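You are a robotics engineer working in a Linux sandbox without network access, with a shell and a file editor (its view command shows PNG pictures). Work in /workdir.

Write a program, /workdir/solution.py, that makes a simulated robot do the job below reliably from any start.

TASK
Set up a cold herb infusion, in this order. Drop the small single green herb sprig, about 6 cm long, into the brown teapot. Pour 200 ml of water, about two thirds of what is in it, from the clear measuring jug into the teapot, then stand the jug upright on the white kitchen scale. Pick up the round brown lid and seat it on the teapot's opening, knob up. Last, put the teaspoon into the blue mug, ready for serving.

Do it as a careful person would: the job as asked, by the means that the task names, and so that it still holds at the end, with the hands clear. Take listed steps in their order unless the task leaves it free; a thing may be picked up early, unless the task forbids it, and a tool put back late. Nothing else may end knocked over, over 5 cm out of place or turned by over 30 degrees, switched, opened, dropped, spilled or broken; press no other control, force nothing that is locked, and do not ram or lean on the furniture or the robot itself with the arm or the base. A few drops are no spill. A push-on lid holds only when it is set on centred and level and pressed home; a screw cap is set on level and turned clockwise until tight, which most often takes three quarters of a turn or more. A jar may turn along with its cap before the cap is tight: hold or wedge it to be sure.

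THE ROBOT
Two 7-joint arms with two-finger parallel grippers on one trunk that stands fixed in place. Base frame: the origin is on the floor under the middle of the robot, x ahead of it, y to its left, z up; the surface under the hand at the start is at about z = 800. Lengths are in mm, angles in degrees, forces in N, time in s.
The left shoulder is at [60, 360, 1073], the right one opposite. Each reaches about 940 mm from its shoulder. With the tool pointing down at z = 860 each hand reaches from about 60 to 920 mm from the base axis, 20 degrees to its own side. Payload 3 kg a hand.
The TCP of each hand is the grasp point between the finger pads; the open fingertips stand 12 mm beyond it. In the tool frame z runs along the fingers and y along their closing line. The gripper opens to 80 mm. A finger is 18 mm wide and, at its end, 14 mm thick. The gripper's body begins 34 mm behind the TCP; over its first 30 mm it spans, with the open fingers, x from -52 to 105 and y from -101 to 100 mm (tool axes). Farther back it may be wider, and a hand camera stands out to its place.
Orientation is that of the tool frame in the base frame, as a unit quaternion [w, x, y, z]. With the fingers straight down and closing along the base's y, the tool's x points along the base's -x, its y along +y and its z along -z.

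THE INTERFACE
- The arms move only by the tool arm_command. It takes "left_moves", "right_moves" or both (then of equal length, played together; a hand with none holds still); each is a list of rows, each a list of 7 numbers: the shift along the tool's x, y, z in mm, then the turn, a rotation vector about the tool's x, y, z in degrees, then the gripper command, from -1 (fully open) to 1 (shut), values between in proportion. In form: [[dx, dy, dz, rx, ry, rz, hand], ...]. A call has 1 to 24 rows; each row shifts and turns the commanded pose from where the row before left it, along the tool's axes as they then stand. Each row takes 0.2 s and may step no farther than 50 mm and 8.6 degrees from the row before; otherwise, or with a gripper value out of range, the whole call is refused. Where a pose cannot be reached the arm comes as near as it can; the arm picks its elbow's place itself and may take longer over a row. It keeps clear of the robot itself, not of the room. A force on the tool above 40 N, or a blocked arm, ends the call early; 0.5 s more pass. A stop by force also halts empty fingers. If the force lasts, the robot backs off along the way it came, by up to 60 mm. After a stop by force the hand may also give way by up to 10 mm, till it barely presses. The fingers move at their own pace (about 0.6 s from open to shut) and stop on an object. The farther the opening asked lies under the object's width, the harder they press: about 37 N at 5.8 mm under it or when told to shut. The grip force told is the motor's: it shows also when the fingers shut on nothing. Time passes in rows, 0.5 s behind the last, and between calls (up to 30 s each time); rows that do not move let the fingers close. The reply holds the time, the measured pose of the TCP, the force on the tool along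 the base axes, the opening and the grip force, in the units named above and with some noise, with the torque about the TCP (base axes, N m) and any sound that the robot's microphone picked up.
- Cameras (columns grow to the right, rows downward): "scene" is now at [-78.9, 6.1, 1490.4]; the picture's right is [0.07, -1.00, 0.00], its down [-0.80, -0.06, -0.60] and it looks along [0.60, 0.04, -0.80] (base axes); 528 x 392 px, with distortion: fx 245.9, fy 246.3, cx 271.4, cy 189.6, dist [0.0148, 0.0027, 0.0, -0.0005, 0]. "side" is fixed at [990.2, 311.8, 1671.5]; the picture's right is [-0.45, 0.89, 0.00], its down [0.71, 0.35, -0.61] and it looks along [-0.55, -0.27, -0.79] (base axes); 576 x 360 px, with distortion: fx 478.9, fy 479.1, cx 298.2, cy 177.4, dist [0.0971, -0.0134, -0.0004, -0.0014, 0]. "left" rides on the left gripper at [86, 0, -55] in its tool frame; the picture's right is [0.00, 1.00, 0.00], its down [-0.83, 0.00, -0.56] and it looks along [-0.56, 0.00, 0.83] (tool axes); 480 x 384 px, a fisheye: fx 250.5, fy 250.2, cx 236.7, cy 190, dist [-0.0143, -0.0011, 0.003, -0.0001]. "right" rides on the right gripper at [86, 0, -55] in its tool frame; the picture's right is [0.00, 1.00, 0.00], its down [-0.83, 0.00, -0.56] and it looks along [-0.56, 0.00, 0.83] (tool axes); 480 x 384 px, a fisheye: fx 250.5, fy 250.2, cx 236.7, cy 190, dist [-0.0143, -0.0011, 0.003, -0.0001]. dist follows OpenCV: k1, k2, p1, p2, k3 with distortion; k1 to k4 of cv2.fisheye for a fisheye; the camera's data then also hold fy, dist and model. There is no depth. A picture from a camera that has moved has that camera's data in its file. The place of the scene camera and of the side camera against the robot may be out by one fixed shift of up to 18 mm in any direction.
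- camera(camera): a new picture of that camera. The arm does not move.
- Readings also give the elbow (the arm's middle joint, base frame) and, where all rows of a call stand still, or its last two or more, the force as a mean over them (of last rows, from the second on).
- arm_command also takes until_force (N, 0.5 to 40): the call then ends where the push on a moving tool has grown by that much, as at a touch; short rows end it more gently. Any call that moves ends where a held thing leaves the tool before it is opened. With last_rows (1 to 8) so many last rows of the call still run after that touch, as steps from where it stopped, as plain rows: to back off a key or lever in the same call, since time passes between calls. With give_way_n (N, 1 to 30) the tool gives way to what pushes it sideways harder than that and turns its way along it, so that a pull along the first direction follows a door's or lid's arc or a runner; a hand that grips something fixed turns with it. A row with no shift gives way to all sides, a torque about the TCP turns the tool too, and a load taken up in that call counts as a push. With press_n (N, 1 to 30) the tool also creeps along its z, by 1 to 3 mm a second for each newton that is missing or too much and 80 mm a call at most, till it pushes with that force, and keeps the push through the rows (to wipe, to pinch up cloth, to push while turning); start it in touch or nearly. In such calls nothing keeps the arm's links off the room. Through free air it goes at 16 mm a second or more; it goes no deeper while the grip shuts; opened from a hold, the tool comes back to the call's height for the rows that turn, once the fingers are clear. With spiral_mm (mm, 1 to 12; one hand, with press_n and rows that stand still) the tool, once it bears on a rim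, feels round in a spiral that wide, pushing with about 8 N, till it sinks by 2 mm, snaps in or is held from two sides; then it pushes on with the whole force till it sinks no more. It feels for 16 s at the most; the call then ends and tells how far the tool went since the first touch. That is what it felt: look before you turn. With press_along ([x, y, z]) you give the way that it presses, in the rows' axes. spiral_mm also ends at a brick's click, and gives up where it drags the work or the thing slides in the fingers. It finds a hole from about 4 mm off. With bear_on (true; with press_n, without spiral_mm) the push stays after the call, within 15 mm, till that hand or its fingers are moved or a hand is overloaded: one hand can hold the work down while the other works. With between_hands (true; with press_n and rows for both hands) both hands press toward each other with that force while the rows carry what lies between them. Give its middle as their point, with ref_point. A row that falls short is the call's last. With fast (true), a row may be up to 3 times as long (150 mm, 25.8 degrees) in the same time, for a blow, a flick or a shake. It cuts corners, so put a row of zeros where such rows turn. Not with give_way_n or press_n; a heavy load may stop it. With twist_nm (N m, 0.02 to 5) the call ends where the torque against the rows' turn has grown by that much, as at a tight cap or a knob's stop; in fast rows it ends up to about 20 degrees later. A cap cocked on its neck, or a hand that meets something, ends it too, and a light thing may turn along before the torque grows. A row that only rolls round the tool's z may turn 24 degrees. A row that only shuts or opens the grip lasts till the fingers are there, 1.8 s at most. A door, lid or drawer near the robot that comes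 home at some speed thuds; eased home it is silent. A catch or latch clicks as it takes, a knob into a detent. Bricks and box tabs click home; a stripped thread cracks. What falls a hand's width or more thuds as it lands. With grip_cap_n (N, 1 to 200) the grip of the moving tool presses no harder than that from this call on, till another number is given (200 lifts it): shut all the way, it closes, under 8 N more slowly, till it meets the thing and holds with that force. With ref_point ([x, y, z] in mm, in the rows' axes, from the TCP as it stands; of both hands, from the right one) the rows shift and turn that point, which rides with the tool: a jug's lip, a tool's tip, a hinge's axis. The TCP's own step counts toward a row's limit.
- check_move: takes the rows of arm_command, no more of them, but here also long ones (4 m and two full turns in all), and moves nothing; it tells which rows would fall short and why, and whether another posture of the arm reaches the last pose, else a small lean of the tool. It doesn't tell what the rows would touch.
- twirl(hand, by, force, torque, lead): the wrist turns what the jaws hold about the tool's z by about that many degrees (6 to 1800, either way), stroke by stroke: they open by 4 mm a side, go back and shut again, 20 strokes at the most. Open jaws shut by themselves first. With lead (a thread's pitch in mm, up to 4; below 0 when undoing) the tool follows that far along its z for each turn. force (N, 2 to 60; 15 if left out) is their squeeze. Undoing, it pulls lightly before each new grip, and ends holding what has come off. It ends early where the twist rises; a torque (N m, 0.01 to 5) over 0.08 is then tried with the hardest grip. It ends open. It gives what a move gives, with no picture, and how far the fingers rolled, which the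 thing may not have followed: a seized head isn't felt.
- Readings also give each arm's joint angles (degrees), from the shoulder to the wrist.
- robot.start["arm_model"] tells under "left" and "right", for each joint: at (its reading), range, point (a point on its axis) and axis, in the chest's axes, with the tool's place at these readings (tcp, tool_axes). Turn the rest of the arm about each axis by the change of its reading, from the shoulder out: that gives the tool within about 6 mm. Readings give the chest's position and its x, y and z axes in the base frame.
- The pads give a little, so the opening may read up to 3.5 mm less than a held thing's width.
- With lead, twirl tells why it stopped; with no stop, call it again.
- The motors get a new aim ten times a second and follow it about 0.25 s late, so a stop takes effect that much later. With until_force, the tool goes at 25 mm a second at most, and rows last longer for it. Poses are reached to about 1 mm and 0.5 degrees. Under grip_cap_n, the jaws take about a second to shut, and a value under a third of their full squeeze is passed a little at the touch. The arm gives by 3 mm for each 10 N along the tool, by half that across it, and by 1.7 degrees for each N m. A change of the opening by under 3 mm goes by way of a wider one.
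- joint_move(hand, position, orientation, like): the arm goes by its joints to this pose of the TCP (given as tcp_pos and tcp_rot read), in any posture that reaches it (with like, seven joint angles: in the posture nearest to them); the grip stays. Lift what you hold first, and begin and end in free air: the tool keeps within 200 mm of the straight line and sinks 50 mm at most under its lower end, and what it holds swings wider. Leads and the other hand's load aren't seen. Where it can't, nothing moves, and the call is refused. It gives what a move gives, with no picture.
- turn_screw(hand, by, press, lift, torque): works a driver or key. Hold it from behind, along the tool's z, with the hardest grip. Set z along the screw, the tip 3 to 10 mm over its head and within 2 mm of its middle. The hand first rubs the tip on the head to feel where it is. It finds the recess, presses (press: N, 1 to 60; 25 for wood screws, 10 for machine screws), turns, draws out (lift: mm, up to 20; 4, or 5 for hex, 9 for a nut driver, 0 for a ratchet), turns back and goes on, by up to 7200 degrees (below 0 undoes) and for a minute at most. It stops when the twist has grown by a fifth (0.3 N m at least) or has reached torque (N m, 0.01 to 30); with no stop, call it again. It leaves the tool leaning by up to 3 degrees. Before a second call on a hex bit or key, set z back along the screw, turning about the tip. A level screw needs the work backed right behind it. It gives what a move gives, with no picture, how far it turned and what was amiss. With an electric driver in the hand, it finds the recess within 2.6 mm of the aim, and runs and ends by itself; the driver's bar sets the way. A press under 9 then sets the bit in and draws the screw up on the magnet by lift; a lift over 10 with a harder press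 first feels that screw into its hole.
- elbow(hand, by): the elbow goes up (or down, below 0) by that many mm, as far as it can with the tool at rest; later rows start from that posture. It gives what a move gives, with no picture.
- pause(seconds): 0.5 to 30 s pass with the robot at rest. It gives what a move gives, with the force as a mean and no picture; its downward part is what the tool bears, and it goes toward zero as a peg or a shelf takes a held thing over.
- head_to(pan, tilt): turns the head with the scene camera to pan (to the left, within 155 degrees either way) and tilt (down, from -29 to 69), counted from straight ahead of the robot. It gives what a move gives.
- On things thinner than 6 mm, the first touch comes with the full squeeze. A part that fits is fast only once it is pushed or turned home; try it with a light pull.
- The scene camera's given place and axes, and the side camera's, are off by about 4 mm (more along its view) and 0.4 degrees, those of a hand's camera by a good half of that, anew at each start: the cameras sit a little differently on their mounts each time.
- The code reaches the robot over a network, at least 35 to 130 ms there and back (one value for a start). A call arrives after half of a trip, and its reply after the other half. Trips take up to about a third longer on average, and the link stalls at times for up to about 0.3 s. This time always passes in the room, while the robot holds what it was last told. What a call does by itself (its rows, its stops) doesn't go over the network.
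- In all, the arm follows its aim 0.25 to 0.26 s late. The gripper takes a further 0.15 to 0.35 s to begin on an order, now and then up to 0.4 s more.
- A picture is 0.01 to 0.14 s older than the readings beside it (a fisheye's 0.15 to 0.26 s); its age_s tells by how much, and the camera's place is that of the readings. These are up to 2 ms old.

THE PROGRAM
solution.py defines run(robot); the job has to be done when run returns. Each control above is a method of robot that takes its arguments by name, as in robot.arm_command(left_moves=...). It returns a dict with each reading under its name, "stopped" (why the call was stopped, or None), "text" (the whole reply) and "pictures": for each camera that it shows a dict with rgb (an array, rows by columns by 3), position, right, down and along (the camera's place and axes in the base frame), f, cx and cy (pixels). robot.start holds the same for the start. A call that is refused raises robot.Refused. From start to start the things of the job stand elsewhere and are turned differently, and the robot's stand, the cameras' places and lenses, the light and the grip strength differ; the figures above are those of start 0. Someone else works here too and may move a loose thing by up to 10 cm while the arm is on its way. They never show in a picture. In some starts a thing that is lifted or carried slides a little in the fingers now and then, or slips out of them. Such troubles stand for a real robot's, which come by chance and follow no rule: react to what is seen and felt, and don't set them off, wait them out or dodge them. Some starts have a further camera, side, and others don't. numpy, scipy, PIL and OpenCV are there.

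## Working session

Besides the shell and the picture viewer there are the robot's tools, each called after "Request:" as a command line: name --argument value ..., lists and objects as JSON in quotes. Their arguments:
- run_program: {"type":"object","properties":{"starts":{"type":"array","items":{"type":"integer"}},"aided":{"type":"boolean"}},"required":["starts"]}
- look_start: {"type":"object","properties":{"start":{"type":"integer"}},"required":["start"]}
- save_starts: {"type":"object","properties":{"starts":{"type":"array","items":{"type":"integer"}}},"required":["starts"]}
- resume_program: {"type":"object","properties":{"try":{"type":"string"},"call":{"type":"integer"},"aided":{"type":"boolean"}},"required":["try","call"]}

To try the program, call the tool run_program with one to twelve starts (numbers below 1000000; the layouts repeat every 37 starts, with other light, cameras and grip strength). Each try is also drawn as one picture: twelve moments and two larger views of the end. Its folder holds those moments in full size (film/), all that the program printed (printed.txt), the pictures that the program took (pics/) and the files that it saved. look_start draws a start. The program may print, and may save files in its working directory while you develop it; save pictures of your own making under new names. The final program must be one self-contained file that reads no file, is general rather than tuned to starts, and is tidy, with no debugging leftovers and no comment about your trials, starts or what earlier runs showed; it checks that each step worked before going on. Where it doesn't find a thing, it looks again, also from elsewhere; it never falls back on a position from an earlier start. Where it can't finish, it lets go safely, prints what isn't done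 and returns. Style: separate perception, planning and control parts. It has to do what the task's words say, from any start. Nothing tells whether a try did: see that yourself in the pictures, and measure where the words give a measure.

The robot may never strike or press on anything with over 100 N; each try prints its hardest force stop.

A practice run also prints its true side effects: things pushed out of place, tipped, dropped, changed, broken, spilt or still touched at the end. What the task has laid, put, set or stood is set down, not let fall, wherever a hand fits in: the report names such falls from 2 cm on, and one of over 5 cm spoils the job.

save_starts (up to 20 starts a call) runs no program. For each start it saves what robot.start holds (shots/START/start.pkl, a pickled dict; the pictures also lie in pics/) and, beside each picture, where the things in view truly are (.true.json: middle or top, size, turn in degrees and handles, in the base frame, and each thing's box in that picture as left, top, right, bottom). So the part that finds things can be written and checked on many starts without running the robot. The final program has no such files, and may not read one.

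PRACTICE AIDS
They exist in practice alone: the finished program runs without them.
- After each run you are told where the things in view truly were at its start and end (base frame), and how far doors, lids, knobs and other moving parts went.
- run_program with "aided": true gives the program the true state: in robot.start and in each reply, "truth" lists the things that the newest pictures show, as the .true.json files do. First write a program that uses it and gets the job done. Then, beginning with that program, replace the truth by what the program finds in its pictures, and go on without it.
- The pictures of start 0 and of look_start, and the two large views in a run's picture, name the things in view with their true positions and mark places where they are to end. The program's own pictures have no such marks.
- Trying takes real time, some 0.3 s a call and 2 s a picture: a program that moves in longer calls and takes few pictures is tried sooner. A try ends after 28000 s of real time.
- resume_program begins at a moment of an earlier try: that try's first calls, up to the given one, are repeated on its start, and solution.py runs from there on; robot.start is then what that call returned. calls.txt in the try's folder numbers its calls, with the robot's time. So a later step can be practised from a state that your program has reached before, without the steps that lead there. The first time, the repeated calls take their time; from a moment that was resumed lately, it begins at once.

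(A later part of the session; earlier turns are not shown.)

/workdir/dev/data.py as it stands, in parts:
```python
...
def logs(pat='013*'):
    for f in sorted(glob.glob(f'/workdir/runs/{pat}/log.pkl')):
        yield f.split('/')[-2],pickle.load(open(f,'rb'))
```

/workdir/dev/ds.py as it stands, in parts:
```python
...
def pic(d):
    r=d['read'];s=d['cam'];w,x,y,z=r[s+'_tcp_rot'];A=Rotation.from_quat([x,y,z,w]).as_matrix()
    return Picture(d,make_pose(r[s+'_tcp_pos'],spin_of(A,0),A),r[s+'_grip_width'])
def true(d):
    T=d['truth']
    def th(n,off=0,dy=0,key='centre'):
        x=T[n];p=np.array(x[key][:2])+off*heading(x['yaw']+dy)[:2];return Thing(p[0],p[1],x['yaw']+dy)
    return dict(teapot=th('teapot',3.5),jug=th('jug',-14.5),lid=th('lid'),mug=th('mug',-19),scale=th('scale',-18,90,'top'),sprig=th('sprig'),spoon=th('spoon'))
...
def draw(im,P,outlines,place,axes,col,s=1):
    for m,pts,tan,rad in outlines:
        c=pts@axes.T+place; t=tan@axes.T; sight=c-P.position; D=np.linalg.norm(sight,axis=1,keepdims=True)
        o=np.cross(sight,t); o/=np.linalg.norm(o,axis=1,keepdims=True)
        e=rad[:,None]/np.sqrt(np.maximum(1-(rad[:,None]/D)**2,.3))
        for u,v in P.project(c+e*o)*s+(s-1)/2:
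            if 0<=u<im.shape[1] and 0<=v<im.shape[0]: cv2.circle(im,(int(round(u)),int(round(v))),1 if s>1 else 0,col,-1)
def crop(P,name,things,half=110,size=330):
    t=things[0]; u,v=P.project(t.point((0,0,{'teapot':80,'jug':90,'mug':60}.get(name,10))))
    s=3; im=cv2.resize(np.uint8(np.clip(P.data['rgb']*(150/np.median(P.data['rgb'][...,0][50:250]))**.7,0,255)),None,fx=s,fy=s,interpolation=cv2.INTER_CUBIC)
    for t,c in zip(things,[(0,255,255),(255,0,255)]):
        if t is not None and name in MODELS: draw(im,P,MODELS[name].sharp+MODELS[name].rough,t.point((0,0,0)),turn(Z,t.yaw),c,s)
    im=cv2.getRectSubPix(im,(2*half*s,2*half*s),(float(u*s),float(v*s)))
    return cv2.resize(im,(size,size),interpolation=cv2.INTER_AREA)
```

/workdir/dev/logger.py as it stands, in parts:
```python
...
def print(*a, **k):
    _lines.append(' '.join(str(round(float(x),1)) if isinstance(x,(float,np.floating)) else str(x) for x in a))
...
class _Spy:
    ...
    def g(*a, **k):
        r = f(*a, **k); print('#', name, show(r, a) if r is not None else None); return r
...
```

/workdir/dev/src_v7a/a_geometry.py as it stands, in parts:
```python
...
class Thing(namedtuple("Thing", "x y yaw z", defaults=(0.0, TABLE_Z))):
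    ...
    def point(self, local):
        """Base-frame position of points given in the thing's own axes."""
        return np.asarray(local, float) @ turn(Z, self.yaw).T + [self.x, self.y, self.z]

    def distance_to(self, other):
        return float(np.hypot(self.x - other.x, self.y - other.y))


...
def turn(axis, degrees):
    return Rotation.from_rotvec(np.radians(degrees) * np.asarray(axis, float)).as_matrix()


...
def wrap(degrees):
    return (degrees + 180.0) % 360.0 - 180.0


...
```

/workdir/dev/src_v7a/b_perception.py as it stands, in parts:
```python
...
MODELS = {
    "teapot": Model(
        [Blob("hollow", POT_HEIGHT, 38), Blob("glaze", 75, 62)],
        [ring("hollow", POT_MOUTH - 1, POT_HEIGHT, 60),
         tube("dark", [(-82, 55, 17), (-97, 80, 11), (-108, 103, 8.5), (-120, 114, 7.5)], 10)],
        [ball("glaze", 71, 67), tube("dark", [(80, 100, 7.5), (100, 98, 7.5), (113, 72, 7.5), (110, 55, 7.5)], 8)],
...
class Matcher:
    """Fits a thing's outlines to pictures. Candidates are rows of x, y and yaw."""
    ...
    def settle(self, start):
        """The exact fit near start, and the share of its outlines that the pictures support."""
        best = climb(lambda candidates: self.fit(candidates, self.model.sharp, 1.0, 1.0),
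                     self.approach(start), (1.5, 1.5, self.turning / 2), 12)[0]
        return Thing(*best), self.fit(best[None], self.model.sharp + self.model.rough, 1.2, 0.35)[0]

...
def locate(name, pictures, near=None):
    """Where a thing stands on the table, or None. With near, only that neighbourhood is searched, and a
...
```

Request:
run_program --starts '[22,29,101,107]' --aided true

```text
start 22: the program ran to its end; ended at 349 s after 167 calls; force stops 0; side effects: none; picture: runs/037_start22/film.png
truly, at the start (base frame, mm): marjoram sprig middle [403.0, 232.0, 806.0], turned 35.0 degrees; teapot middle [646.0, 0.0, 859.0], turned 0.0 degrees; measuring jug middle [611.0, 183.0, 872.0], turned -22.0 degrees; kitchen scale pan top [528.0, 400.0, 818.0], turned -90.0 degrees; teapot lid middle [435.0, -17.0, 820.0], turned 145.0 degrees; teaspoon middle [426.0, -162.0, 807.0], turned -75.0 degrees; mug middle [554.0, -306.0, 847.0], turned -121.0 degrees; bottle cap middle [708.0, 405.0, 913.0], turned 3.0 degrees; lemon sign middle [794.0, 260.0, 928.0], turned -84.0 degrees; ramekin middle [760.0, -250.0, 823.0], turned -90.0 degrees; bottle cap middle [753.0, 349.0, 913.0], turned 162.0 degrees; bottle cap middle [900.0, -320.0, 906.0], turned -90.0 degrees; dropper cap middle [705.0, 447.0, 875.0], turned -117.0 degrees; bottle cap middle [747.0, 391.0, 894.0], turned 108.0 degrees; calendula jar middle [856.0, 25.0, 903.0], turned -90.0 degrees; dropper cap middle [745.0, 430.0, 875.0], turned 73.0 degrees
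truly, at the end (base frame, mm): marjoram sprig middle [403.0, 232.0, 806.0], turned 35.0 degrees; teapot middle [646.0, 0.0, 859.0], turned 0.0 degrees; measuring jug middle [523.0, 393.0, 890.0], turned -123.0 degrees; kitchen scale pan top [528.0, 400.0, 818.0], turned -90.0 degrees; teapot lid middle [435.0, -17.0, 820.0], turned 145.0 degrees; teaspoon middle [426.0, -162.0, 807.0], turned -75.0 degrees; mug middle [554.0, -306.0, 847.0], turned -121.0 degrees; bottle cap middle [708.0, 405.0, 913.0], turned 3.0 degrees; dropper cap middle [705.0, 447.0, 875.0], turned -117.0 degrees; kitchen scale middle [510.0, 400.0, 809.0], turned -90.0 degrees; flour scoop middle [560.0, -455.0, 821.0], turned 174.0 degrees; dropper cap middle [733.0, 472.0, 875.0], turned -134.0 degrees; kitchen scale tare button middle [424.0, 345.0, 819.0], slid to -0.0 (shut 0.0, open 2.0); dropper cap middle [745.0, 430.0, 875.0], turned 73.0 degrees; bottle cap middle [753.0, 349.0, 913.0], turned 162.0 degrees; bottle cap middle [747.0, 391.0, 894.0], turned 108.0 degrees
truly, parts that move: kitchen scale tare button slides from 0 (shut) to 2 (open) mm: -0 at the start, -0 to -0 on the way, -0 at the end; rose jar clasp turns from 184 (shut) to 9 (open) degrees: 9 at the start, 9 to 9 on the way, 9 at the end; chamomile jar clasp turns from 184 (shut) to 9 (open) degrees: 9 at the start, 9 to 9 on the way, 9 at the end; rose jar lid turns from 0 (shut) to 221 (open) degrees: 221 at the start, 221 to 221 on the way, 221 at the end; bottle drawer slides from 0 (shut) to 310 (open) mm: 0 at the start, 0 to 0 on the way, 0 at the end
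Setback: the left arm stopped (stopped in row 1 (left hand): the force on the tool changed by as much as was asked; the commanded pose now lies on the row's line, as far along as the tool got). | The scale shows 261 g: about 199 ml have left the jug.

start 29: the program ran to its end; ended at 763 s after 348 calls; force stops 0; side effects: none; picture: runs/037_start29/film.png
truly, at the start (base frame, mm): marjoram sprig middle [355.0, 164.0, 806.0], turned -136.0 degrees; teapot middle [596.0, 50.0, 859.0], turned 0.0 degrees; measuring jug middle [587.0, 258.0, 872.0], turned 17.0 degrees; kitchen scale pan top [478.0, 450.0, 818.0], turned -90.0 degrees; teapot lid middle [384.0, 36.0, 820.0], turned -149.0 degrees; teaspoon middle [466.0, -163.0, 807.0], turned 46.0 degrees; mug middle [575.0, -293.0, 847.0], turned -12.0 degrees; lemon sign middle [744.0, 310.0, 928.0], turned -84.0 degrees; rose jar clasp middle [704.0, 212.0, 910.0], turned to 9.0 degrees (shut 184.0, open 9.0); rose sign middle [783.0, 223.0, 929.0], turned -90.0 degrees; bottle cap middle [703.0, 399.0, 913.0], turned 162.0 degrees; bottle cap middle [657.0, 455.0, 913.0], turned 3.0 degrees; bottle cap middle [697.0, 441.0, 894.0], turned 108.0 degrees; ramekin middle [710.0, -200.0, 823.0], turned -90.0 degrees; dropper cap middle [655.0, 497.0, 875.0], turned -117.0 degrees; dropper cap middle [745.0, 398.0, 875.0], turned 160.0 degrees
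truly, at the end (base frame, mm): marjoram sprig middle [355.0, 164.0, 806.0], turned -136.0 degrees; teapot middle [596.0, 50.0, 859.0], turned 0.0 degrees; measuring jug middle [477.0, 441.0, 890.0], turned -135.0 degrees; kitchen scale pan top [478.0, 450.0, 818.0], turned -90.0 degrees; teapot lid middle [384.0, 36.0, 820.0], turned -149.0 degrees; teaspoon middle [466.0, -163.0, 807.0], turned 46.0 degrees; mug middle [575.0, -293.0, 847.0], turned -12.0 degrees; bottle cap middle [657.0, 455.0, 913.0], turned 3.0 degrees; dropper cap middle [655.0, 497.0, 875.0], turned -117.0 degrees; bottle cap middle [703.0, 399.0, 913.0], turned 162.0 degrees; bottle cap middle [697.0, 441.0, 894.0], turned 108.0 degrees; lemon sign middle [744.0, 310.0, 928.0], turned -84.0 degrees; dropper cap middle [695.0, 480.0, 875.0], turned 73.0 degrees; dropper cap middle [683.0, 523.0, 875.0], turned -134.0 degrees; flour scoop middle [510.0, -405.0, 821.0], turned 174.0 degrees; oil bottle middle [657.0, 455.0, 863.0], turned 3.0 degrees
truly, parts that move: rose jar clasp turns from 184 (shut) to 9 (open) degrees: 9 at the start, 9 to 9 on the way, 9 at the end; kitchen scale tare button slides from 0 (shut) to 2 (open) mm: -0 at the start, -0 to -0 on the way, -0 at the end; chamomile jar clasp turns from 184 (shut) to 9 (open) degrees: 9 at the start, 9 to 9 on the way, 9 at the end; rose jar lid turns from 0 (shut) to 221 (open) degrees: 221 at the start, 221 to 221 on the way, 221 at the end; bottle drawer slides from 0 (shut) to 310 (open) mm: 0 at the start, 0 to 0 on the way, 0 at the end
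LOW TILT | The scale shows 286 g: about 174 ml have left the jug. | Setback: the jug is no longer where it was. | The scale shows 286 g: about 174 ml have left the jug. | The scale shows 266 g: about 194 ml have left the jug.

start 101: the program ran to its end; ended at 1118 s after 550 calls; force stops 0; side effects: teapot lid was dragged, not carried; picture: runs/037_start101/film.png
truly, at the start (base frame, mm): marjoram sprig middle [436.0, 292.0, 806.0], turned 104.0 degrees; teapot middle [696.0, 50.0, 859.0], turned 0.0 degrees; measuring jug middle [682.0, 217.0, 872.0], turned -9.0 degrees; kitchen scale pan top [578.0, 450.0, 818.0], turned -90.0 degrees; teapot lid middle [491.0, 138.0, 820.0], turned -90.0 degrees; teaspoon middle [642.0, -141.0, 807.0], turned 91.0 degrees; mug middle [520.0, -227.0, 847.0], turned 2.0 degrees; kitchen scale tare button middle [474.0, 395.0, 819.0], slid to -0.0 (shut 0.0, open 2.0); bottle cap middle [758.0, 455.0, 913.0], turned 3.0 degrees; lemon sign middle [844.0, 310.0, 928.0], turned -84.0 degrees; bottle cap middle [803.0, 399.0, 913.0], turned 162.0 degrees; kitchen scale middle [560.0, 450.0, 809.0], turned -90.0 degrees; dropper cap middle [755.0, 497.0, 875.0], turned -117.0 degrees; ramekin middle [810.0, -200.0, 823.0], turned -90.0 degrees; rose jar clasp middle [804.0, 212.0, 910.0], turned to 9.0 degrees (shut 184.0, open 9.0)
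truly, at the end (base frame, mm): marjoram sprig middle [436.0, 292.0, 806.0], turned 104.0 degrees; teapot middle [696.0, 50.0, 859.0], turned 0.0 degrees; measuring jug middle [572.0, 440.0, 890.0], turned -135.0 degrees; kitchen scale pan top [578.0, 450.0, 818.0], turned -90.0 degrees; teapot lid middle [486.0, 81.0, 820.0], turned -90.0 degrees; teaspoon middle [642.0, -141.0, 807.0], turned 91.0 degrees; mug middle [520.0, -227.0, 847.0], turned 2.0 degrees; kitchen scale tare button middle [474.0, 395.0, 819.0], slid to -0.0 (shut 0.0, open 2.0); kitchen scale middle [560.0, 450.0, 809.0], turned -90.0 degrees; bottle cap middle [758.0, 455.0, 913.0], turned 3.0 degrees; flour scoop middle [610.0, -405.0, 821.0], turned 174.0 degrees; dropper cap middle [755.0, 497.0, 875.0], turned -117.0 degrees; bottle cap middle [803.0, 399.0, 913.0], turned 162.0 degrees; bottle cap middle [797.0, 441.0, 894.0], turned 108.0 degrees; dropper cap middle [783.0, 522.0, 875.0], turned -134.0 degrees; dropper cap middle [795.0, 480.0, 875.0], turned 73.0 degrees
truly, parts that move: kitchen scale tare button slides from 0 (shut) to 2 (open) mm: -0 at the start, -0 to -0 on the way, -0 at the end; rose jar clasp turns from 184 (shut) to 9 (open) degrees: 9 at the start, 9 to 9 on the way, 9 at the end; chamomile jar clasp turns from 184 (shut) to 9 (open) degrees: 9 at the start, 9 to 9 on the way, 9 at the end; rose jar lid turns from 0 (shut) to 221 (open) degrees: 221 at the start, 221 to 221 on the way, 221 at the end; bottle drawer slides from 0 (shut) to 310 (open) mm: 0 at the start, 0 to 0 on the way, 0 at the end
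LOW TILT | Setback: the left arm stopped (stopped in row 10 (left hand): the force on the tool changed by as much as was asked; the commanded pose now lies on the row's line, as far along as the tool got). | Setback: the right arm stopped (stopped in row 22 (right hand): the force on the tool changed by as much as was asked; the commanded pose now lies on the row's line, as far along as the tool got). | The scale shows 291 g: about 169 ml have left the jug. | The scale shows 280 g: about 180 ml have left the jug. | Setback: the jug is no longer where it was. | Setback: the right arm stopped (stopped in row 22 (right hand): the force on the tool changed by as much as was asked; the commanded pose now lies on the row's line, as far along as the tool got). | The scale shows 264 g: about 196 ml have left the jug.

start 107: the program ran to its end; ended at 763 s after 365 calls; force stops 0; side effects: none; picture: runs/037_start107/film.png
truly, at the start (base frame, mm): marjoram sprig middle [341.0, 218.0, 806.0], turned 91.0 degrees; teapot middle [596.0, 0.0, 859.0], turned 0.0 degrees; measuring jug middle [557.0, 184.0, 872.0], turned -87.0 degrees; kitchen scale pan top [478.0, 400.0, 818.0], turned -90.0 degrees; teapot lid middle [407.0, 16.0, 820.0], turned 83.0 degrees; teaspoon middle [377.0, -186.0, 807.0], turned -6.0 degrees; mug middle [489.0, -297.0, 847.0], turned 10.0 degrees; lemon sign middle [744.0, 260.0, 928.0], turned -84.0 degrees; bottle cap middle [703.0, 349.0, 913.0], turned 162.0 degrees; bottle cap middle [658.0, 405.0, 913.0], turned 3.0 degrees; rose sign middle [783.0, 172.0, 929.0], turned -90.0 degrees; bottle cap middle [697.0, 391.0, 894.0], turned 108.0 degrees; dropper cap middle [745.0, 348.0, 875.0], turned 160.0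 degrees; rose jar clasp middle [704.0, 162.0, 910.0], turned to 9.0 degrees (shut 184.0, open 9.0); bottle cap middle [772.0, 381.0, 913.0], turned 175.0 degrees; dropper cap middle [695.0, 430.0, 875.0], turned 73.0 degrees
truly, at the end (base frame, mm): marjoram sprig middle [341.0, 218.0, 806.0], turned 91.0 degrees; teapot middle [596.0, 0.0, 859.0], turned 0.0 degrees; measuring jug middle [471.0, 388.0, 890.0], turned -132.0 degrees; kitchen scale pan top [478.0, 400.0, 818.0], turned -90.0 degrees; teapot lid middle [407.0, 16.0, 820.0], turned 83.0 degrees; teaspoon middle [377.0, -186.0, 807.0], turned -6.0 degrees; mug middle [489.0, -297.0, 847.0], turned 10.0 degrees; bottle cap middle [658.0, 405.0, 913.0], turned 3.0 degrees; dropper cap middle [655.0, 447.0, 875.0], turned -117.0 degrees; dropper cap middle [683.0, 472.0, 875.0], turned -134.0 degrees; bottle cap middle [703.0, 349.0, 913.0], turned 162.0 degrees; dropper cap middle [695.0, 430.0, 875.0], turned 73.0 degrees; bottle cap middle [697.0, 391.0, 894.0], turned 108.0 degrees; oil bottle middle [732.0, 447.0, 904.0], turned -161.0 degrees; oil bottle middle [658.0, 405.0, 863.0], turned 3.0 degrees; flour scoop middle [510.0, -455.0, 821.0], turned 174.0 degrees
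truly, parts that move: rose jar clasp turns from 184 (shut) to 9 (open) degrees: 9 at the start, 9 to 9 on the way, 9 at the end; kitchen scale tare button slides from 0 (shut) to 2 (open) mm: -0 at the start, -0 to -0 on the way, -0 at the end; chamomile jar clasp turns from 184 (shut) to 9 (open) degrees: 9 at the start, 9 to 9 on the way, 9 at the end; rose jar lid turns from 0 (shut) to 221 (open) degrees: 221 at the start, 221 to 221 on the way, 221 at the end; bottle drawer slides from 0 (shut) to 310 (open) mm: 0 at the start, 0 to 0 on the way, 0 at the end
LOW TILT | The scale shows 299 g: about 161 ml have left the jug. | The scale shows 281 g: about 179 ml have left the jug. | Setback: the jug is no longer where it was. | The scale shows 269 g: about 191 ml have left the jug.
```

```bash
cd /workdir/dev
python3 - <<'E'
import pickle,numpy as np
T=pickle.load(open('/workdir/runs/037_start101/trace.pkl','rb'))
last=None
for i,(n,m,c,r,t) in enumerate(T):
    if 'lid' in t:
        p=np.round(t['lid']['centre']).astype(int).tolist()
        if p!=last or 'row 22' in (r.get('stopped') or ''): print(n,m,c,p,'R',np.round(r['right_tcp_pos']).astype(int),np.round(r['right_tcp_rot'],2),r['right_wrist_force'],r['right_grip_width'],'L',np.round(r['left_tcp_pos']).astype(int),(r.get('stopped') or '')[:30],r.get('heard',''))
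        last=p
E
grep -n "route\|pours\|Setb\|scale" ../runs/037_start101/out.txt | cut -c1-130; grep -n -B3 "Setback" ../runs/037_start22/out.txt | cut -c1-130
```

```text
0 start run [491, 138, 820] R [ 576 -145 1190] [0. 0. 1. 0.] [0.1, -0.2, -0.3] 80.1 L [ 511  333 1227]  
123 arm_command play [491, 138, 820] R [500 209 939] [0.01 0.01 0.71 0.7 ] [0.5, -0.3, 1.7] 25.9 L [550 318 913] stopped in row 22 (right hand) 
124 arm_command play [489, 110, 820] R [496  88 999] [0.01 0.01 0.71 0.71] [0.6, -0.5, -0.2] 25.9 L [550 318 913]  
436 arm_command play [489, 110, 820] R [496 186 939] [0.04 0.04 0.71 0.7 ] [-0.1, -0.6, -0.9] 26.7 L [554 291 914] stopped in row 22 (right hand) 
437 arm_command play [486, 81, 820] R [ 482   66 1000] [0.04 0.04 0.71 0.7 ] [0.6, 0.5, 0.3] 26.7 L [554 291 914]  
2:# plan_pours []
3:# plan_pours [([540, 297, -162], -136, 18, 8)]
4:# best_route az110 spin20 lift12 [[668, 220, -9], [540, 297, -162], [540, 297, -162]]
6:Setback: the left arm stopped (stopped in row 10 (left hand): the force on the tool changed by as much as was asked; the command
8:# plan_pours []
9:# plan_pours [([570, 297, -172], -128, 24, 8)]
10:# best_route az110 spin20 lift12 [[667, 220, -8], [570, 267, -8], [570, 267, -172]]
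13:# plan_pours [([571, 266, -168], -128, 23, 8)]
15:Setback: the right arm stopped (stopped in row 22 (right hand): the force on the tool changed by as much as was asked; the comm
17:# plan_pours [([569, 267, -170], -128, 23, 8)]
22:# best_route az-80 spin10 lift30 [[569, 267, -170], [584, 451, -130], [584, 451, -130]]
24:The scale shows 291 g: about 169 ml have left the jug.
25:# plan_pours []
26:# plan_pours [([630, 297, -182], -136, 22, 15)]
27:# best_route az-110 spin-200 lift30 [[584, 451, 230], [600, 297, 178], [600, 297, 178]]
30:# plan_pours [([600, 297, -183], -128, 17, 9)]
35:# best_route az-80 spin10 lift30 [[600, 297, -183], [584, 451, -123], [584, 451, -123]]
37:The scale shows 280 g: about 180 ml have left the jug.
38:# plan_pours []
39:# plan_pours [([631, 297, -182], -136, 21, 14)]
40:# best_route az-110 spin-200 lift30 [[584, 451, 237], [601, 237, 178], [601, 237, 178]]
43:# plan_pours [([600, 237, -185], -128, 15, 8)]
44:Setback: the jug is no longer where it was.
45:# plan_pours [([600, 237, -185], -128, 15, 8)]
46:# plan_pours [([630, 297, -182], -128, 21, 14)]
47:# best_route az-110 spin-200 lift12 [[600, 237, 175], [570, 237, 188], [570, 237, 188]]
50:# plan_pours [([570, 238, -172], -128, 24, 8)]
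52:Setback: the right arm stopped (stopped in row 22 (right hand): the force on the tool changed by as much as was asked; the comm
54:# plan_pours [([568, 237, -174], -128, 24, 8)]
55:# plan_pours [([630, 297, -182], -136, 21, 25)]
56:# best_route az-110 spin-200 lift12 [[568, 237, 186], [540, 297, 188], [540, 297, 188]]
59:# plan_pours [([539, 298, -174], -128, 19, 18)]
64:# best_route az-80 spin10 lift30 [[539, 298, -174], [584, 451, -134], [584, 451, -134]]
66:The scale shows 264 g: about 196 ml have left the jug.
2-# plan_pours [([547, 216, -172], -120, 21, 22)]
3-# best_route az-110 spin-20 lift12 [[595, 190, -23], [547, 216, -172], [547, 216, -172]]
4-# grasp jug 4.7 33.9
5:Setback: the left arm stopped (stopped in row 1 (left hand): the force on the tool changed by as much as was asked; the commande
```

```bash
cd /workdir/dev; cat ds.py; python3 - <<'E'
import pickle,numpy as np
for run in ('037_start22','037_start101'):
  T=pickle.load(open(f'/workdir/runs/{run}/trace.pkl','rb'))
  for i,(n,m,c,r,t) in enumerate(T[:-1]):
    if 'left' in (r.get('stopped') or '') and T[i+1][2]!='play' or ('row 1 (left' in (r.get('stopped') or '')):
        for n,m,c,r,t in T[i-2:i+3]: print(run[-3:],n,m[:4],c,np.round(r['left_tcp_pos']).astype(int),r['left_wrist_force'],r['left_grip_width'],r['left_grip_force'],np.round(t['jug']['centre']).astype(int),t['jug'].get('tilt'),(r.get('stopped') or '')[:20])
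        print()
E
```

```text
import pickle,glob,numpy as np,cv2,time
exec(open('src/a_geometry.py').read()); exec(open('src/c_planning.py').read()); exec(open('src/b_perception.py').read())
from data import logs
from sheet import sheet
def pic(d):
    r=d['read'];s=d['cam'];w,x,y,z=r[s+'_tcp_rot'];A=Rotation.from_quat([x,y,z,w]).as_matrix()
    return Picture(d,make_pose(r[s+'_tcp_pos'],spin_of(A,0),A),r[s+'_grip_width'])
def true(d):
    T=d['truth']
    def th(n,off=0,dy=0,key='centre'):
        x=T[n];p=np.array(x[key][:2])+off*heading(x['yaw']+dy)[:2];return Thing(p[0],p[1],x['yaw']+dy)
    return dict(teapot=th('teapot',3.5),jug=th('jug',-14.5),lid=th('lid'),mug=th('mug',-19),scale=th('scale',-18,90,'top'),sprig=th('sprig'),spoon=th('spoon'))
def dots(im,P,pts,col,s=1):
    for u,v in P.project(pts).reshape(-1,2)*s+(s-1)/2:
        if 0<=u<im.shape[1]-1 and 0<=v<im.shape[0]-1: im[int(round(v)),int(round(u))]=col
def draw(im,P,outlines,place,axes,col,s=1):
    for m,pts,tan,rad in outlines:
        c=pts@axes.T+place; t=tan@axes.T; sight=c-P.position; D=np.linalg.norm(sight,axis=1,keepdims=True)
        o=np.cross(sight,t); o/=np.linalg.norm(o,axis=1,keepdims=True)
        e=rad[:,None]/np.sqrt(np.maximum(1-(rad[:,None]/D)**2,.3))
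        for u,v in P.project(c+e*o)*s+(s-1)/2:
            if 0<=u<im.shape[1] and 0<=v<im.shape[0]: cv2.circle(im,(int(round(u)),int(round(v))),1 if s>1 else 0,col,-1)
def crop(P,name,things,half=110,size=330):
    t=things[0]; u,v=P.project(t.point((0,0,{'teapot':80,'jug':90,'mug':60}.get(name,10))))
    s=3; im=cv2.resize(np.uint8(np.clip(P.data['rgb']*(150/np.median(P.data['rgb'][...,0][50:250]))**.7,0,255)),None,fx=s,fy=s,interpolation=cv2.INTER_CUBIC)
    for t,c in zip(things,[(0,255,255),(255,0,255)]):
        if t is not None and name in MODELS: draw(im,P,MODELS[name].sharp+MODELS[name].rough,t.point((0,0,0)),turn(Z,t.yaw),c,s)
    im=cv2.getRectSubPix(im,(2*half*s,2*half*s),(float(u*s),float(v*s)))
    return cv2.resize(im,(size,size),interpolation=cv2.INTER_AREA)
t22 48 arm_ play [558 149 926] [-0.4, -0.4, -4.5] 4.7 32.9 [609 185 884] 1 
t22 49 arm_ play [538 258 926] [0.0, 1.1, -4.9] 4.7 32.8 [550 197 884] 0 
t22 50 arm_ play [538 258 926] [0.5, -0.4, -4.6] 4.4 33.1 [549 196 880] 1 stopped in row 1 (le
t22 51 join go_home [538 258 926] [-0.9, -0.2, -4.3] 4.4 33.0 [548 197 880] 1 
t22 52 arm_ play [557 148 941] [-0.9, -0.3, -3.3] 4.4 33.0 [609 183 896] 1 

101 47 arm_ play [657 275 913] [0.6, -1.8, 0.6] 4.6 20.6 [682 218 872] 0 
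101 48 arm_ play [657 274 926] [0.7, -0.2, -4.6] 4.6 21.5 [683 218 885] 0 
101 49 arm_ play [661 285 926] [-0.2, 0.2, 0.1] 10.7 0.0 [644 228 872] 0 stopped in row 10 (l
101 50 join go_home [661 286 926] [0.2, -0.2, -0.1] 5.0 21.4 [644 225 873] 0 
101 51 arm_ play [657 275 926] [-1.3, -0.4, 0.0] 5.0 21.2 [682 217 873] 1 
```

```bash
cd /workdir/dev; cat > k1.py <<'E'
exec(open('ds.py').read())
import sys
ims=[]
for run,L in logs(sys.argv[1]):
    for d in L:
        if any(t.endswith(':jug') for t in d['tags']):
            P=pic(d); T=true(d)['jug']; m=Matcher('jug',[P]); f,s=m.settle(np.array(T[:3])+(1,1,1)); g=locate('jug',[P],T)
            tag=[t for t in d['tags'] if 'jug' in t][-1]
            print(run[-6:],d['call'],tag,'sup %.2f err %.1f %.0f'%(s,f.distance_to(T),wrap(f.yaw-T.yaw)),'LOST' if g is None else '%.1f'%g.distance_to(T))
            if g is None or g.distance_to(T)>8: ims.append(crop(P,'jug',[T],130,400))
if ims: cv2.imwrite('v.png',np.hstack(ims[:3])[...,::-1])
E
python3 k1.py '037_start[12]0[17]' | column -c 200; python3 k1.py '037_start29' | column -c 200
```

```text
bash: column: command not found
Exception ignored on flushing sys.stdout:
BrokenPipeError: [Errno 32] Broken pipe
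bash: column: command not found
Exception ignored on flushing sys.stdout:
BrokenPipeError: [Errno 32] Broken pipe
```

View /workdir/dev/v.png

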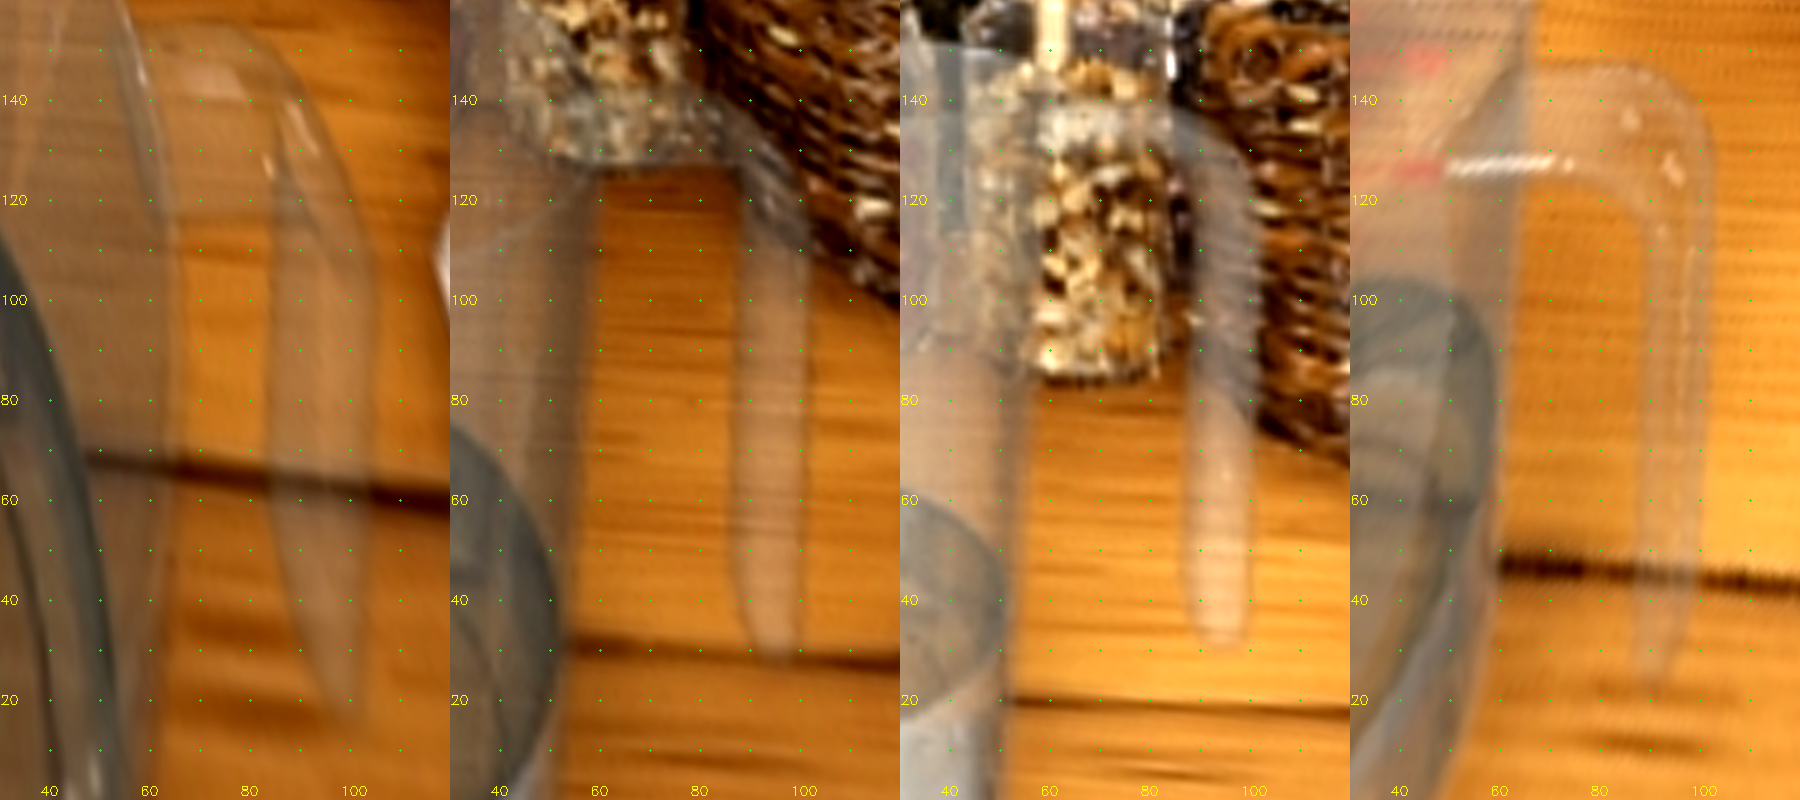

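```bash
cd /workdir/dev; rm v.png; python3 k1.py '037_start107' | paste - - ; python3 k1.py '037_start29' | paste - -
```

```text
art107 39 measure_jug sup 0.68 err 2.8 -0 2.8	art107 58 measure_jug sup 0.61 err 2.0 -0 2.0
art107 154 measure_jug sup 0.64 err 1.4 0 1.4	art107 250 measure_jug sup 0.59 err 2.2 -0 2.2
art107 295 measure_jug sup 0.61 err 2.3 0 2.1	art107 313 measure_jug sup 0.62 err 2.4 -1 2.2
tart29 39 measure_jug sup 0.67 err 2.8 1 2.8	tart29 59 measure_jug sup 0.70 err 2.4 -1 2.4
tart29 155 measure_jug sup 0.59 err 3.4 -1 3.4	tart29 200 measure_jug sup 0.57 err 4.1 -2 4.3
tart29 296 measure_jug sup 0.63 err 3.1 -2 3.2	
```

```bash
cd /workdir/dev; sed -i "s/if any(t.endswith(':jug') for t in d\['tags'\]):/if any(t in ('pinch_jug','measure_jug') for t in d['tags']):/; s/tag=\[t for t in d\['tags'\] if 'jug' in t\]\[-1\]/tag=[t for t in d['tags'] if '_jug' in t][0][:5]/" k1.py;  python3 k1.py '037_start107' | paste - - -; python3 k1.py '037_start29' | paste - - -;  python3 k1.py '037_start101' | paste - - -; ls v.png
```

```text
art107 39 measu sup 0.68 err 2.8 -0 2.8	art107 42 measu sup 0.70 err 0.9 -1 0.9	art107 46 pinch sup 0.73 err 1.9 -0 1.9
art107 58 measu sup 0.61 err 2.0 -0 2.0	art107 61 measu sup 0.62 err 1.6 0 1.7	art107 65 pinch sup 0.55 err 0.7 -1 0.6
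art107 154 measu sup 0.64 err 1.4 0 1.4	art107 157 measu sup 0.61 err 2.0 0 2.0	art107 161 pinch sup 0.33 err 3.4 -3 LOST
art107 250 measu sup 0.59 err 2.2 -0 2.2	art107 253 measu sup 0.59 err 2.0 0 2.0	art107 257 pinch sup 0.32 err 3.2 -4 3.2
art107 295 measu sup 0.61 err 2.3 0 2.1	art107 298 measu sup 0.58 err 2.2 0 2.2	art107 301 pinch sup 0.24 err 10.3 0 158.0
art107 313 measu sup 0.62 err 2.4 -1 2.2	art107 316 measu sup 0.61 err 1.8 0 1.8	art107 320 pinch sup 0.33 err 4.8 5 4.2
tart29 39 measu sup 0.67 err 2.8 1 2.8	tart29 42 measu sup 0.74 err 2.2 -0 2.1	tart29 46 pinch sup 0.47 err 6.4 4 6.4
tart29 59 measu sup 0.70 err 2.4 -1 2.4	tart29 62 measu sup 0.67 err 2.6 0 2.5	tart29 66 pinch sup 0.47 err 6.2 1 6.2
tart29 155 measu sup 0.59 err 3.4 -1 3.4	tart29 158 measu sup 0.59 err 3.4 2 3.5	tart29 162 pinch sup 0.30 err 10.0 2 9.9
tart29 200 measu sup 0.57 err 4.1 -2 4.3	tart29 203 measu sup 0.59 err 2.7 1 3.5	tart29 207 pinch sup 0.31 err 10.4 1 10.4
tart29 296 measu sup 0.63 err 3.1 -2 3.2	tart29 299 measu sup 0.58 err 3.1 0 3.3	tart29 303 pinch sup 0.34 err 6.7 0 LOST
art101 39 measu sup 0.75 err 1.8 0 1.8	art101 42 measu sup 0.77 err 2.9 -1 2.9	art101 45 pinch sup 0.77 err 3.7 -0 3.7
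art101 93 measu sup 0.75 err 1.2 1 1.1	art101 96 measu sup 0.78 err 3.5 -1 3.5	art101 99 pinch sup 0.78 err 3.2 -0 3.3
art101 112 measu sup 0.73 err 2.6 -1 2.5	art101 115 measu sup 0.67 err 1.9 -1 1.9	art101 119 pinch sup 0.73 err 0.5 -0 0.5
art101 170 measu sup 0.72 err 2.3 -1 2.3	art101 173 measu sup 0.66 err 2.1 -0 2.1	art101 177 pinch sup 0.71 err 0.6 0 0.7
art101 266 measu sup 0.59 err 2.5 -2 2.8	art101 269 measu sup 0.59 err 2.8 -0 2.7	art101 273 pinch sup 0.41 err 1.4 1 1.2
art101 362 measu sup 0.68 err 2.3 -1 2.2	art101 365 measu sup 0.74 err 2.3 -0 2.3	art101 369 pinch sup 0.38 err 2.4 1 2.4
art101 407 measu sup 0.68 err 2.5 -1 2.3	art101 410 measu sup 0.74 err 2.5 0 2.5	art101 413 pinch sup 0.49 err 3.1 -4 3.1
art101 425 measu sup 0.69 err 1.8 -0 1.9	art101 428 measu sup 0.71 err 3.0 0 3.0	art101 432 pinch sup 0.46 err 0.6 3 0.6
art101 480 measu sup 0.67 err 2.5 -1 2.5	art101 483 measu sup 0.72 err 1.8 -0 1.8	art101 486 pinch sup 0.50 err 2.5 2 2.5
art101 498 measu sup 0.57 err 2.3 -1 2.2	art101 501 measu sup 0.53 err 2.8 1 2.7	art101 505 pinch sup 0.36 err 0.1 2 1.7
v.png
```

```bash
cd /workdir/dev; cat > k2.py <<'E'
exec(open('ds.py').read())
ims=[]
for pat,calls in (('037_start29',(46,66,207)),('037_start107',(65,161,301))):
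  for run,L in logs(pat):
    for d in L:
        if d['call'] in calls:
            P=pic(d); T=true(d)['jug']; im=np.ascontiguousarray(d['rgb']).copy(); draw(im,P,MODELS['jug'].sharp+MODELS['jug'].rough,T.point((0,0,0)),turn(Z,T.yaw),(0,255,255)); ims.append(im)
cv2.imwrite('v.png',np.vstack([np.hstack(ims[:3]),np.hstack(ims[3:])])[...,::-1])
E
python3 k2.py; sed -n 9,88p src/b_perception.py; sed -n 201,225p src/b_perception.py
```

```text
def ramp(values, none, full):
    return np.clip((values - none) / (full - none), 0, 1)


# How much a pixel looks like each material, from its brightness and its red and blue against green,
# all as logarithms and counted from those of the table's wood.
MATERIALS = {
    "wood": lambda light, red, blue: ramp(np.hypot(red, blue - red), 0.4, 0.15) * ramp(light, -1.2, -0.7),
    "dark": lambda light, red, blue: ramp(light, -0.15, -0.9) * ramp(blue, 0.9, 0.6),
    "glaze": lambda light, red, blue: ramp(red, 0.04, 0.26) * ramp(light, -0.1, -0.5) * ramp(light, -2.5, -1.3),
    "hollow": lambda light, red, blue: np.maximum(ramp(light, -1.1, -2.4),
                                                  ramp(red, 0.15, -0.2) * ramp(light, -0.1, -0.5)),
    "glass": lambda light, red, blue: ramp(blue - red, -0.1, 0.7) * 2.5,
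    "water": lambda light, red, blue: (ramp(blue - red, 0.1, 0.35) * ramp(blue - red, 0.8, 0.6)
                                       * ramp(light, -0.7, -0.4)),
    "tint": lambda light, red, blue: -red,
    "pale": lambda light, red, blue: ramp(blue - red, 0.1, 0.65),
    "blue": lambda light, red, blue: ramp(blue - red, 0.9, 1.35),
    "white": lambda light, red, blue: ramp(blue - red, 0.25, 0.7) * ramp(light, -0.2, 0.3),
    "green": lambda light, red, blue: ramp(red, -0.06, -0.22) * ramp(blue, 0.3, 0.05) * ramp(light, 0.05, -0.25),
    "steel": lambda light, red, blue: np.minimum(1, ramp(blue - red, 0.1, 0.65)
                                                 + ramp(light, -0.15, -1.1) * ramp(red, 0.2, 0.05)),
}


class Picture:
    """A hand camera's picture. Counting its colours from the wood's takes out the light and the camera's
    colour cast. What the hand hides is NaN."""

    def __init__(self, data, pose, opening):
        self.data, self.pose, self.opening = data, pose, opening
        self.position = np.float32(data["position"])
        self.axes = np.float32([data["right"], data["down"], data["along"]])
        logs = np.log(cv2.GaussianBlur(np.float32(data["rgb"]), (0, 0), 0.6) + 6)
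        colours = np.dstack([logs.mean(2), logs[..., 0] - logs[..., 1], logs[..., 2] - logs[..., 1]])
        colours[self.hidden()] = np.nan
        self.colours = np.moveaxis(colours - self.wood_colour(colours), 2, 0)

    def project(self, points):
        seen = (np.asarray(points, np.float32) - self.position) @ self.axes.T
        off_axis = np.hypot(seen[..., 0], seen[..., 1]) + 1e-6
        angle = np.arctan2(off_axis, seen[..., 2])
        bent = angle * np.polyval(np.float32([*self.data["dist"][::-1], 1]), np.minimum(angle, 1.3) ** 2)
        focal, centre = [self.data["f"], self.data["fy"]], [self.data["cx"], self.data["cy"]]
        return seen[..., :2] * (bent / off_axis)[..., None] * np.float32(focal) + np.float32(centre)

    def sample(self, image, points):
        """The image's values where the points (n, m, 3) appear."""
        return cv2.remap(image, self.project(points), None, cv2.INTER_LINEAR, borderValue=(np.nan,) * 4)

    @lru_cache(maxsize=24)
    def shade(self, material, blur=0.0):
        image = np.float32(MATERIALS[material](*self.colours))
        if not blur:
            return image
        seen = np.isfinite(image)
        weight = cv2.GaussianBlur(np.float32(seen), (0, 0), blur)
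        return cv2.GaussianBlur(np.nan_to_num(image), (0, 0), blur) / np.where(seen, weight, np.nan)

    def from_tool(self, points):
        return self.pose[:3] + np.asarray(points, float) @ tool_axes(self.pose).T

    def hidden(self):
        rows, columns = np.indices(self.data["rgb"].shape[:2])
        mask = np.uint8(np.hypot(columns - self.data["cx"], rows - self.data["cy"]) > 260)
        edge = self.project(self.from_tool(grid_points((23,), np.linspace(-130, 130, 27), (-34,))))
        mask[rows > np.interp(columns, *edge.T)] = 1
        for side, part in product((-1, 1), FINGER_PARTS):
            corners = [(x, side * (self.opening / 2 + y), z) for x in (-10, 10) for y, z in part]
            cv2.fillConvexPoly(mask, cv2.convexHull(np.int32(self.project(self.from_tool(corners)))), 1)
        return cv2.dilate(mask, np.ones((11, 11), np.uint8)) > 0

    def wood_colour(self, colours):
        seen = self.sample(colours, area_grid(WORK_AREA, 8, TABLE_Z)).reshape(-1, 3)
        seen = seen[(seen[:, 1] > 0.1) & (seen[:, 1] < 0.55) & (seen[:, 2] < -0.3)]
        if len(seen) < 20:
            return np.full(3, np.nan, np.float32)
        return np.median(seen[seen[:, 0] >= np.percentile(seen[:, 0], 25)], axis=0)


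def outline_fit(outlines, pictures, places, axes, blur, full=1.0):
    """For each placing (n, 3), (n, 3, 3): the mean step in shade across the outlines where they are in
    view, as a share of the full step. Outlines that are mostly out of view count for less."""
    total, count = np.zeros(len(places)), np.zeros(len(places))
    places, axes = np.float32(places), np.float32(axes).swapaxes(1, 2)
    for material, points, tangents, radii in outlines:
        centres, tangents = np.float32(points) @ axes + places[:, None], np.float32(tangents) @ axes
        radii, steps = np.float32(radii)[:, None], []
        for picture in pictures:
            sight = centres - picture.position
            distance = np.linalg.norm(sight, axis=-1, keepdims=True)
            outward = np.cross(sight, tangents)
            outward /= np.linalg.norm(outward, axis=-1, keepdims=True) + 1e-6
            edge = radii / np.sqrt(np.maximum(1 - (radii / distance) ** 2, 0.3))
            gap = np.maximum((1 + blur) * distance / picture.data["f"], 1.3)
            inside = centres + np.where(edge > 0, np.maximum(edge - gap, 0), -gap) * outward
            shade = picture.shade(material, blur)
            step = picture.sample(shade, inside) - picture.sample(shade, centres + (edge + gap) * outward)
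            steps.append(np.clip(step / full, -0.5, 1))
        steps = fuse(pictures, centres, steps)
        total += np.nansum(steps, axis=1)
        count += np.isfinite(steps).sum(axis=1)
    return total / np.maximum(count, 0.6 * sum(len(outline.radii) for outline in outlines))
```

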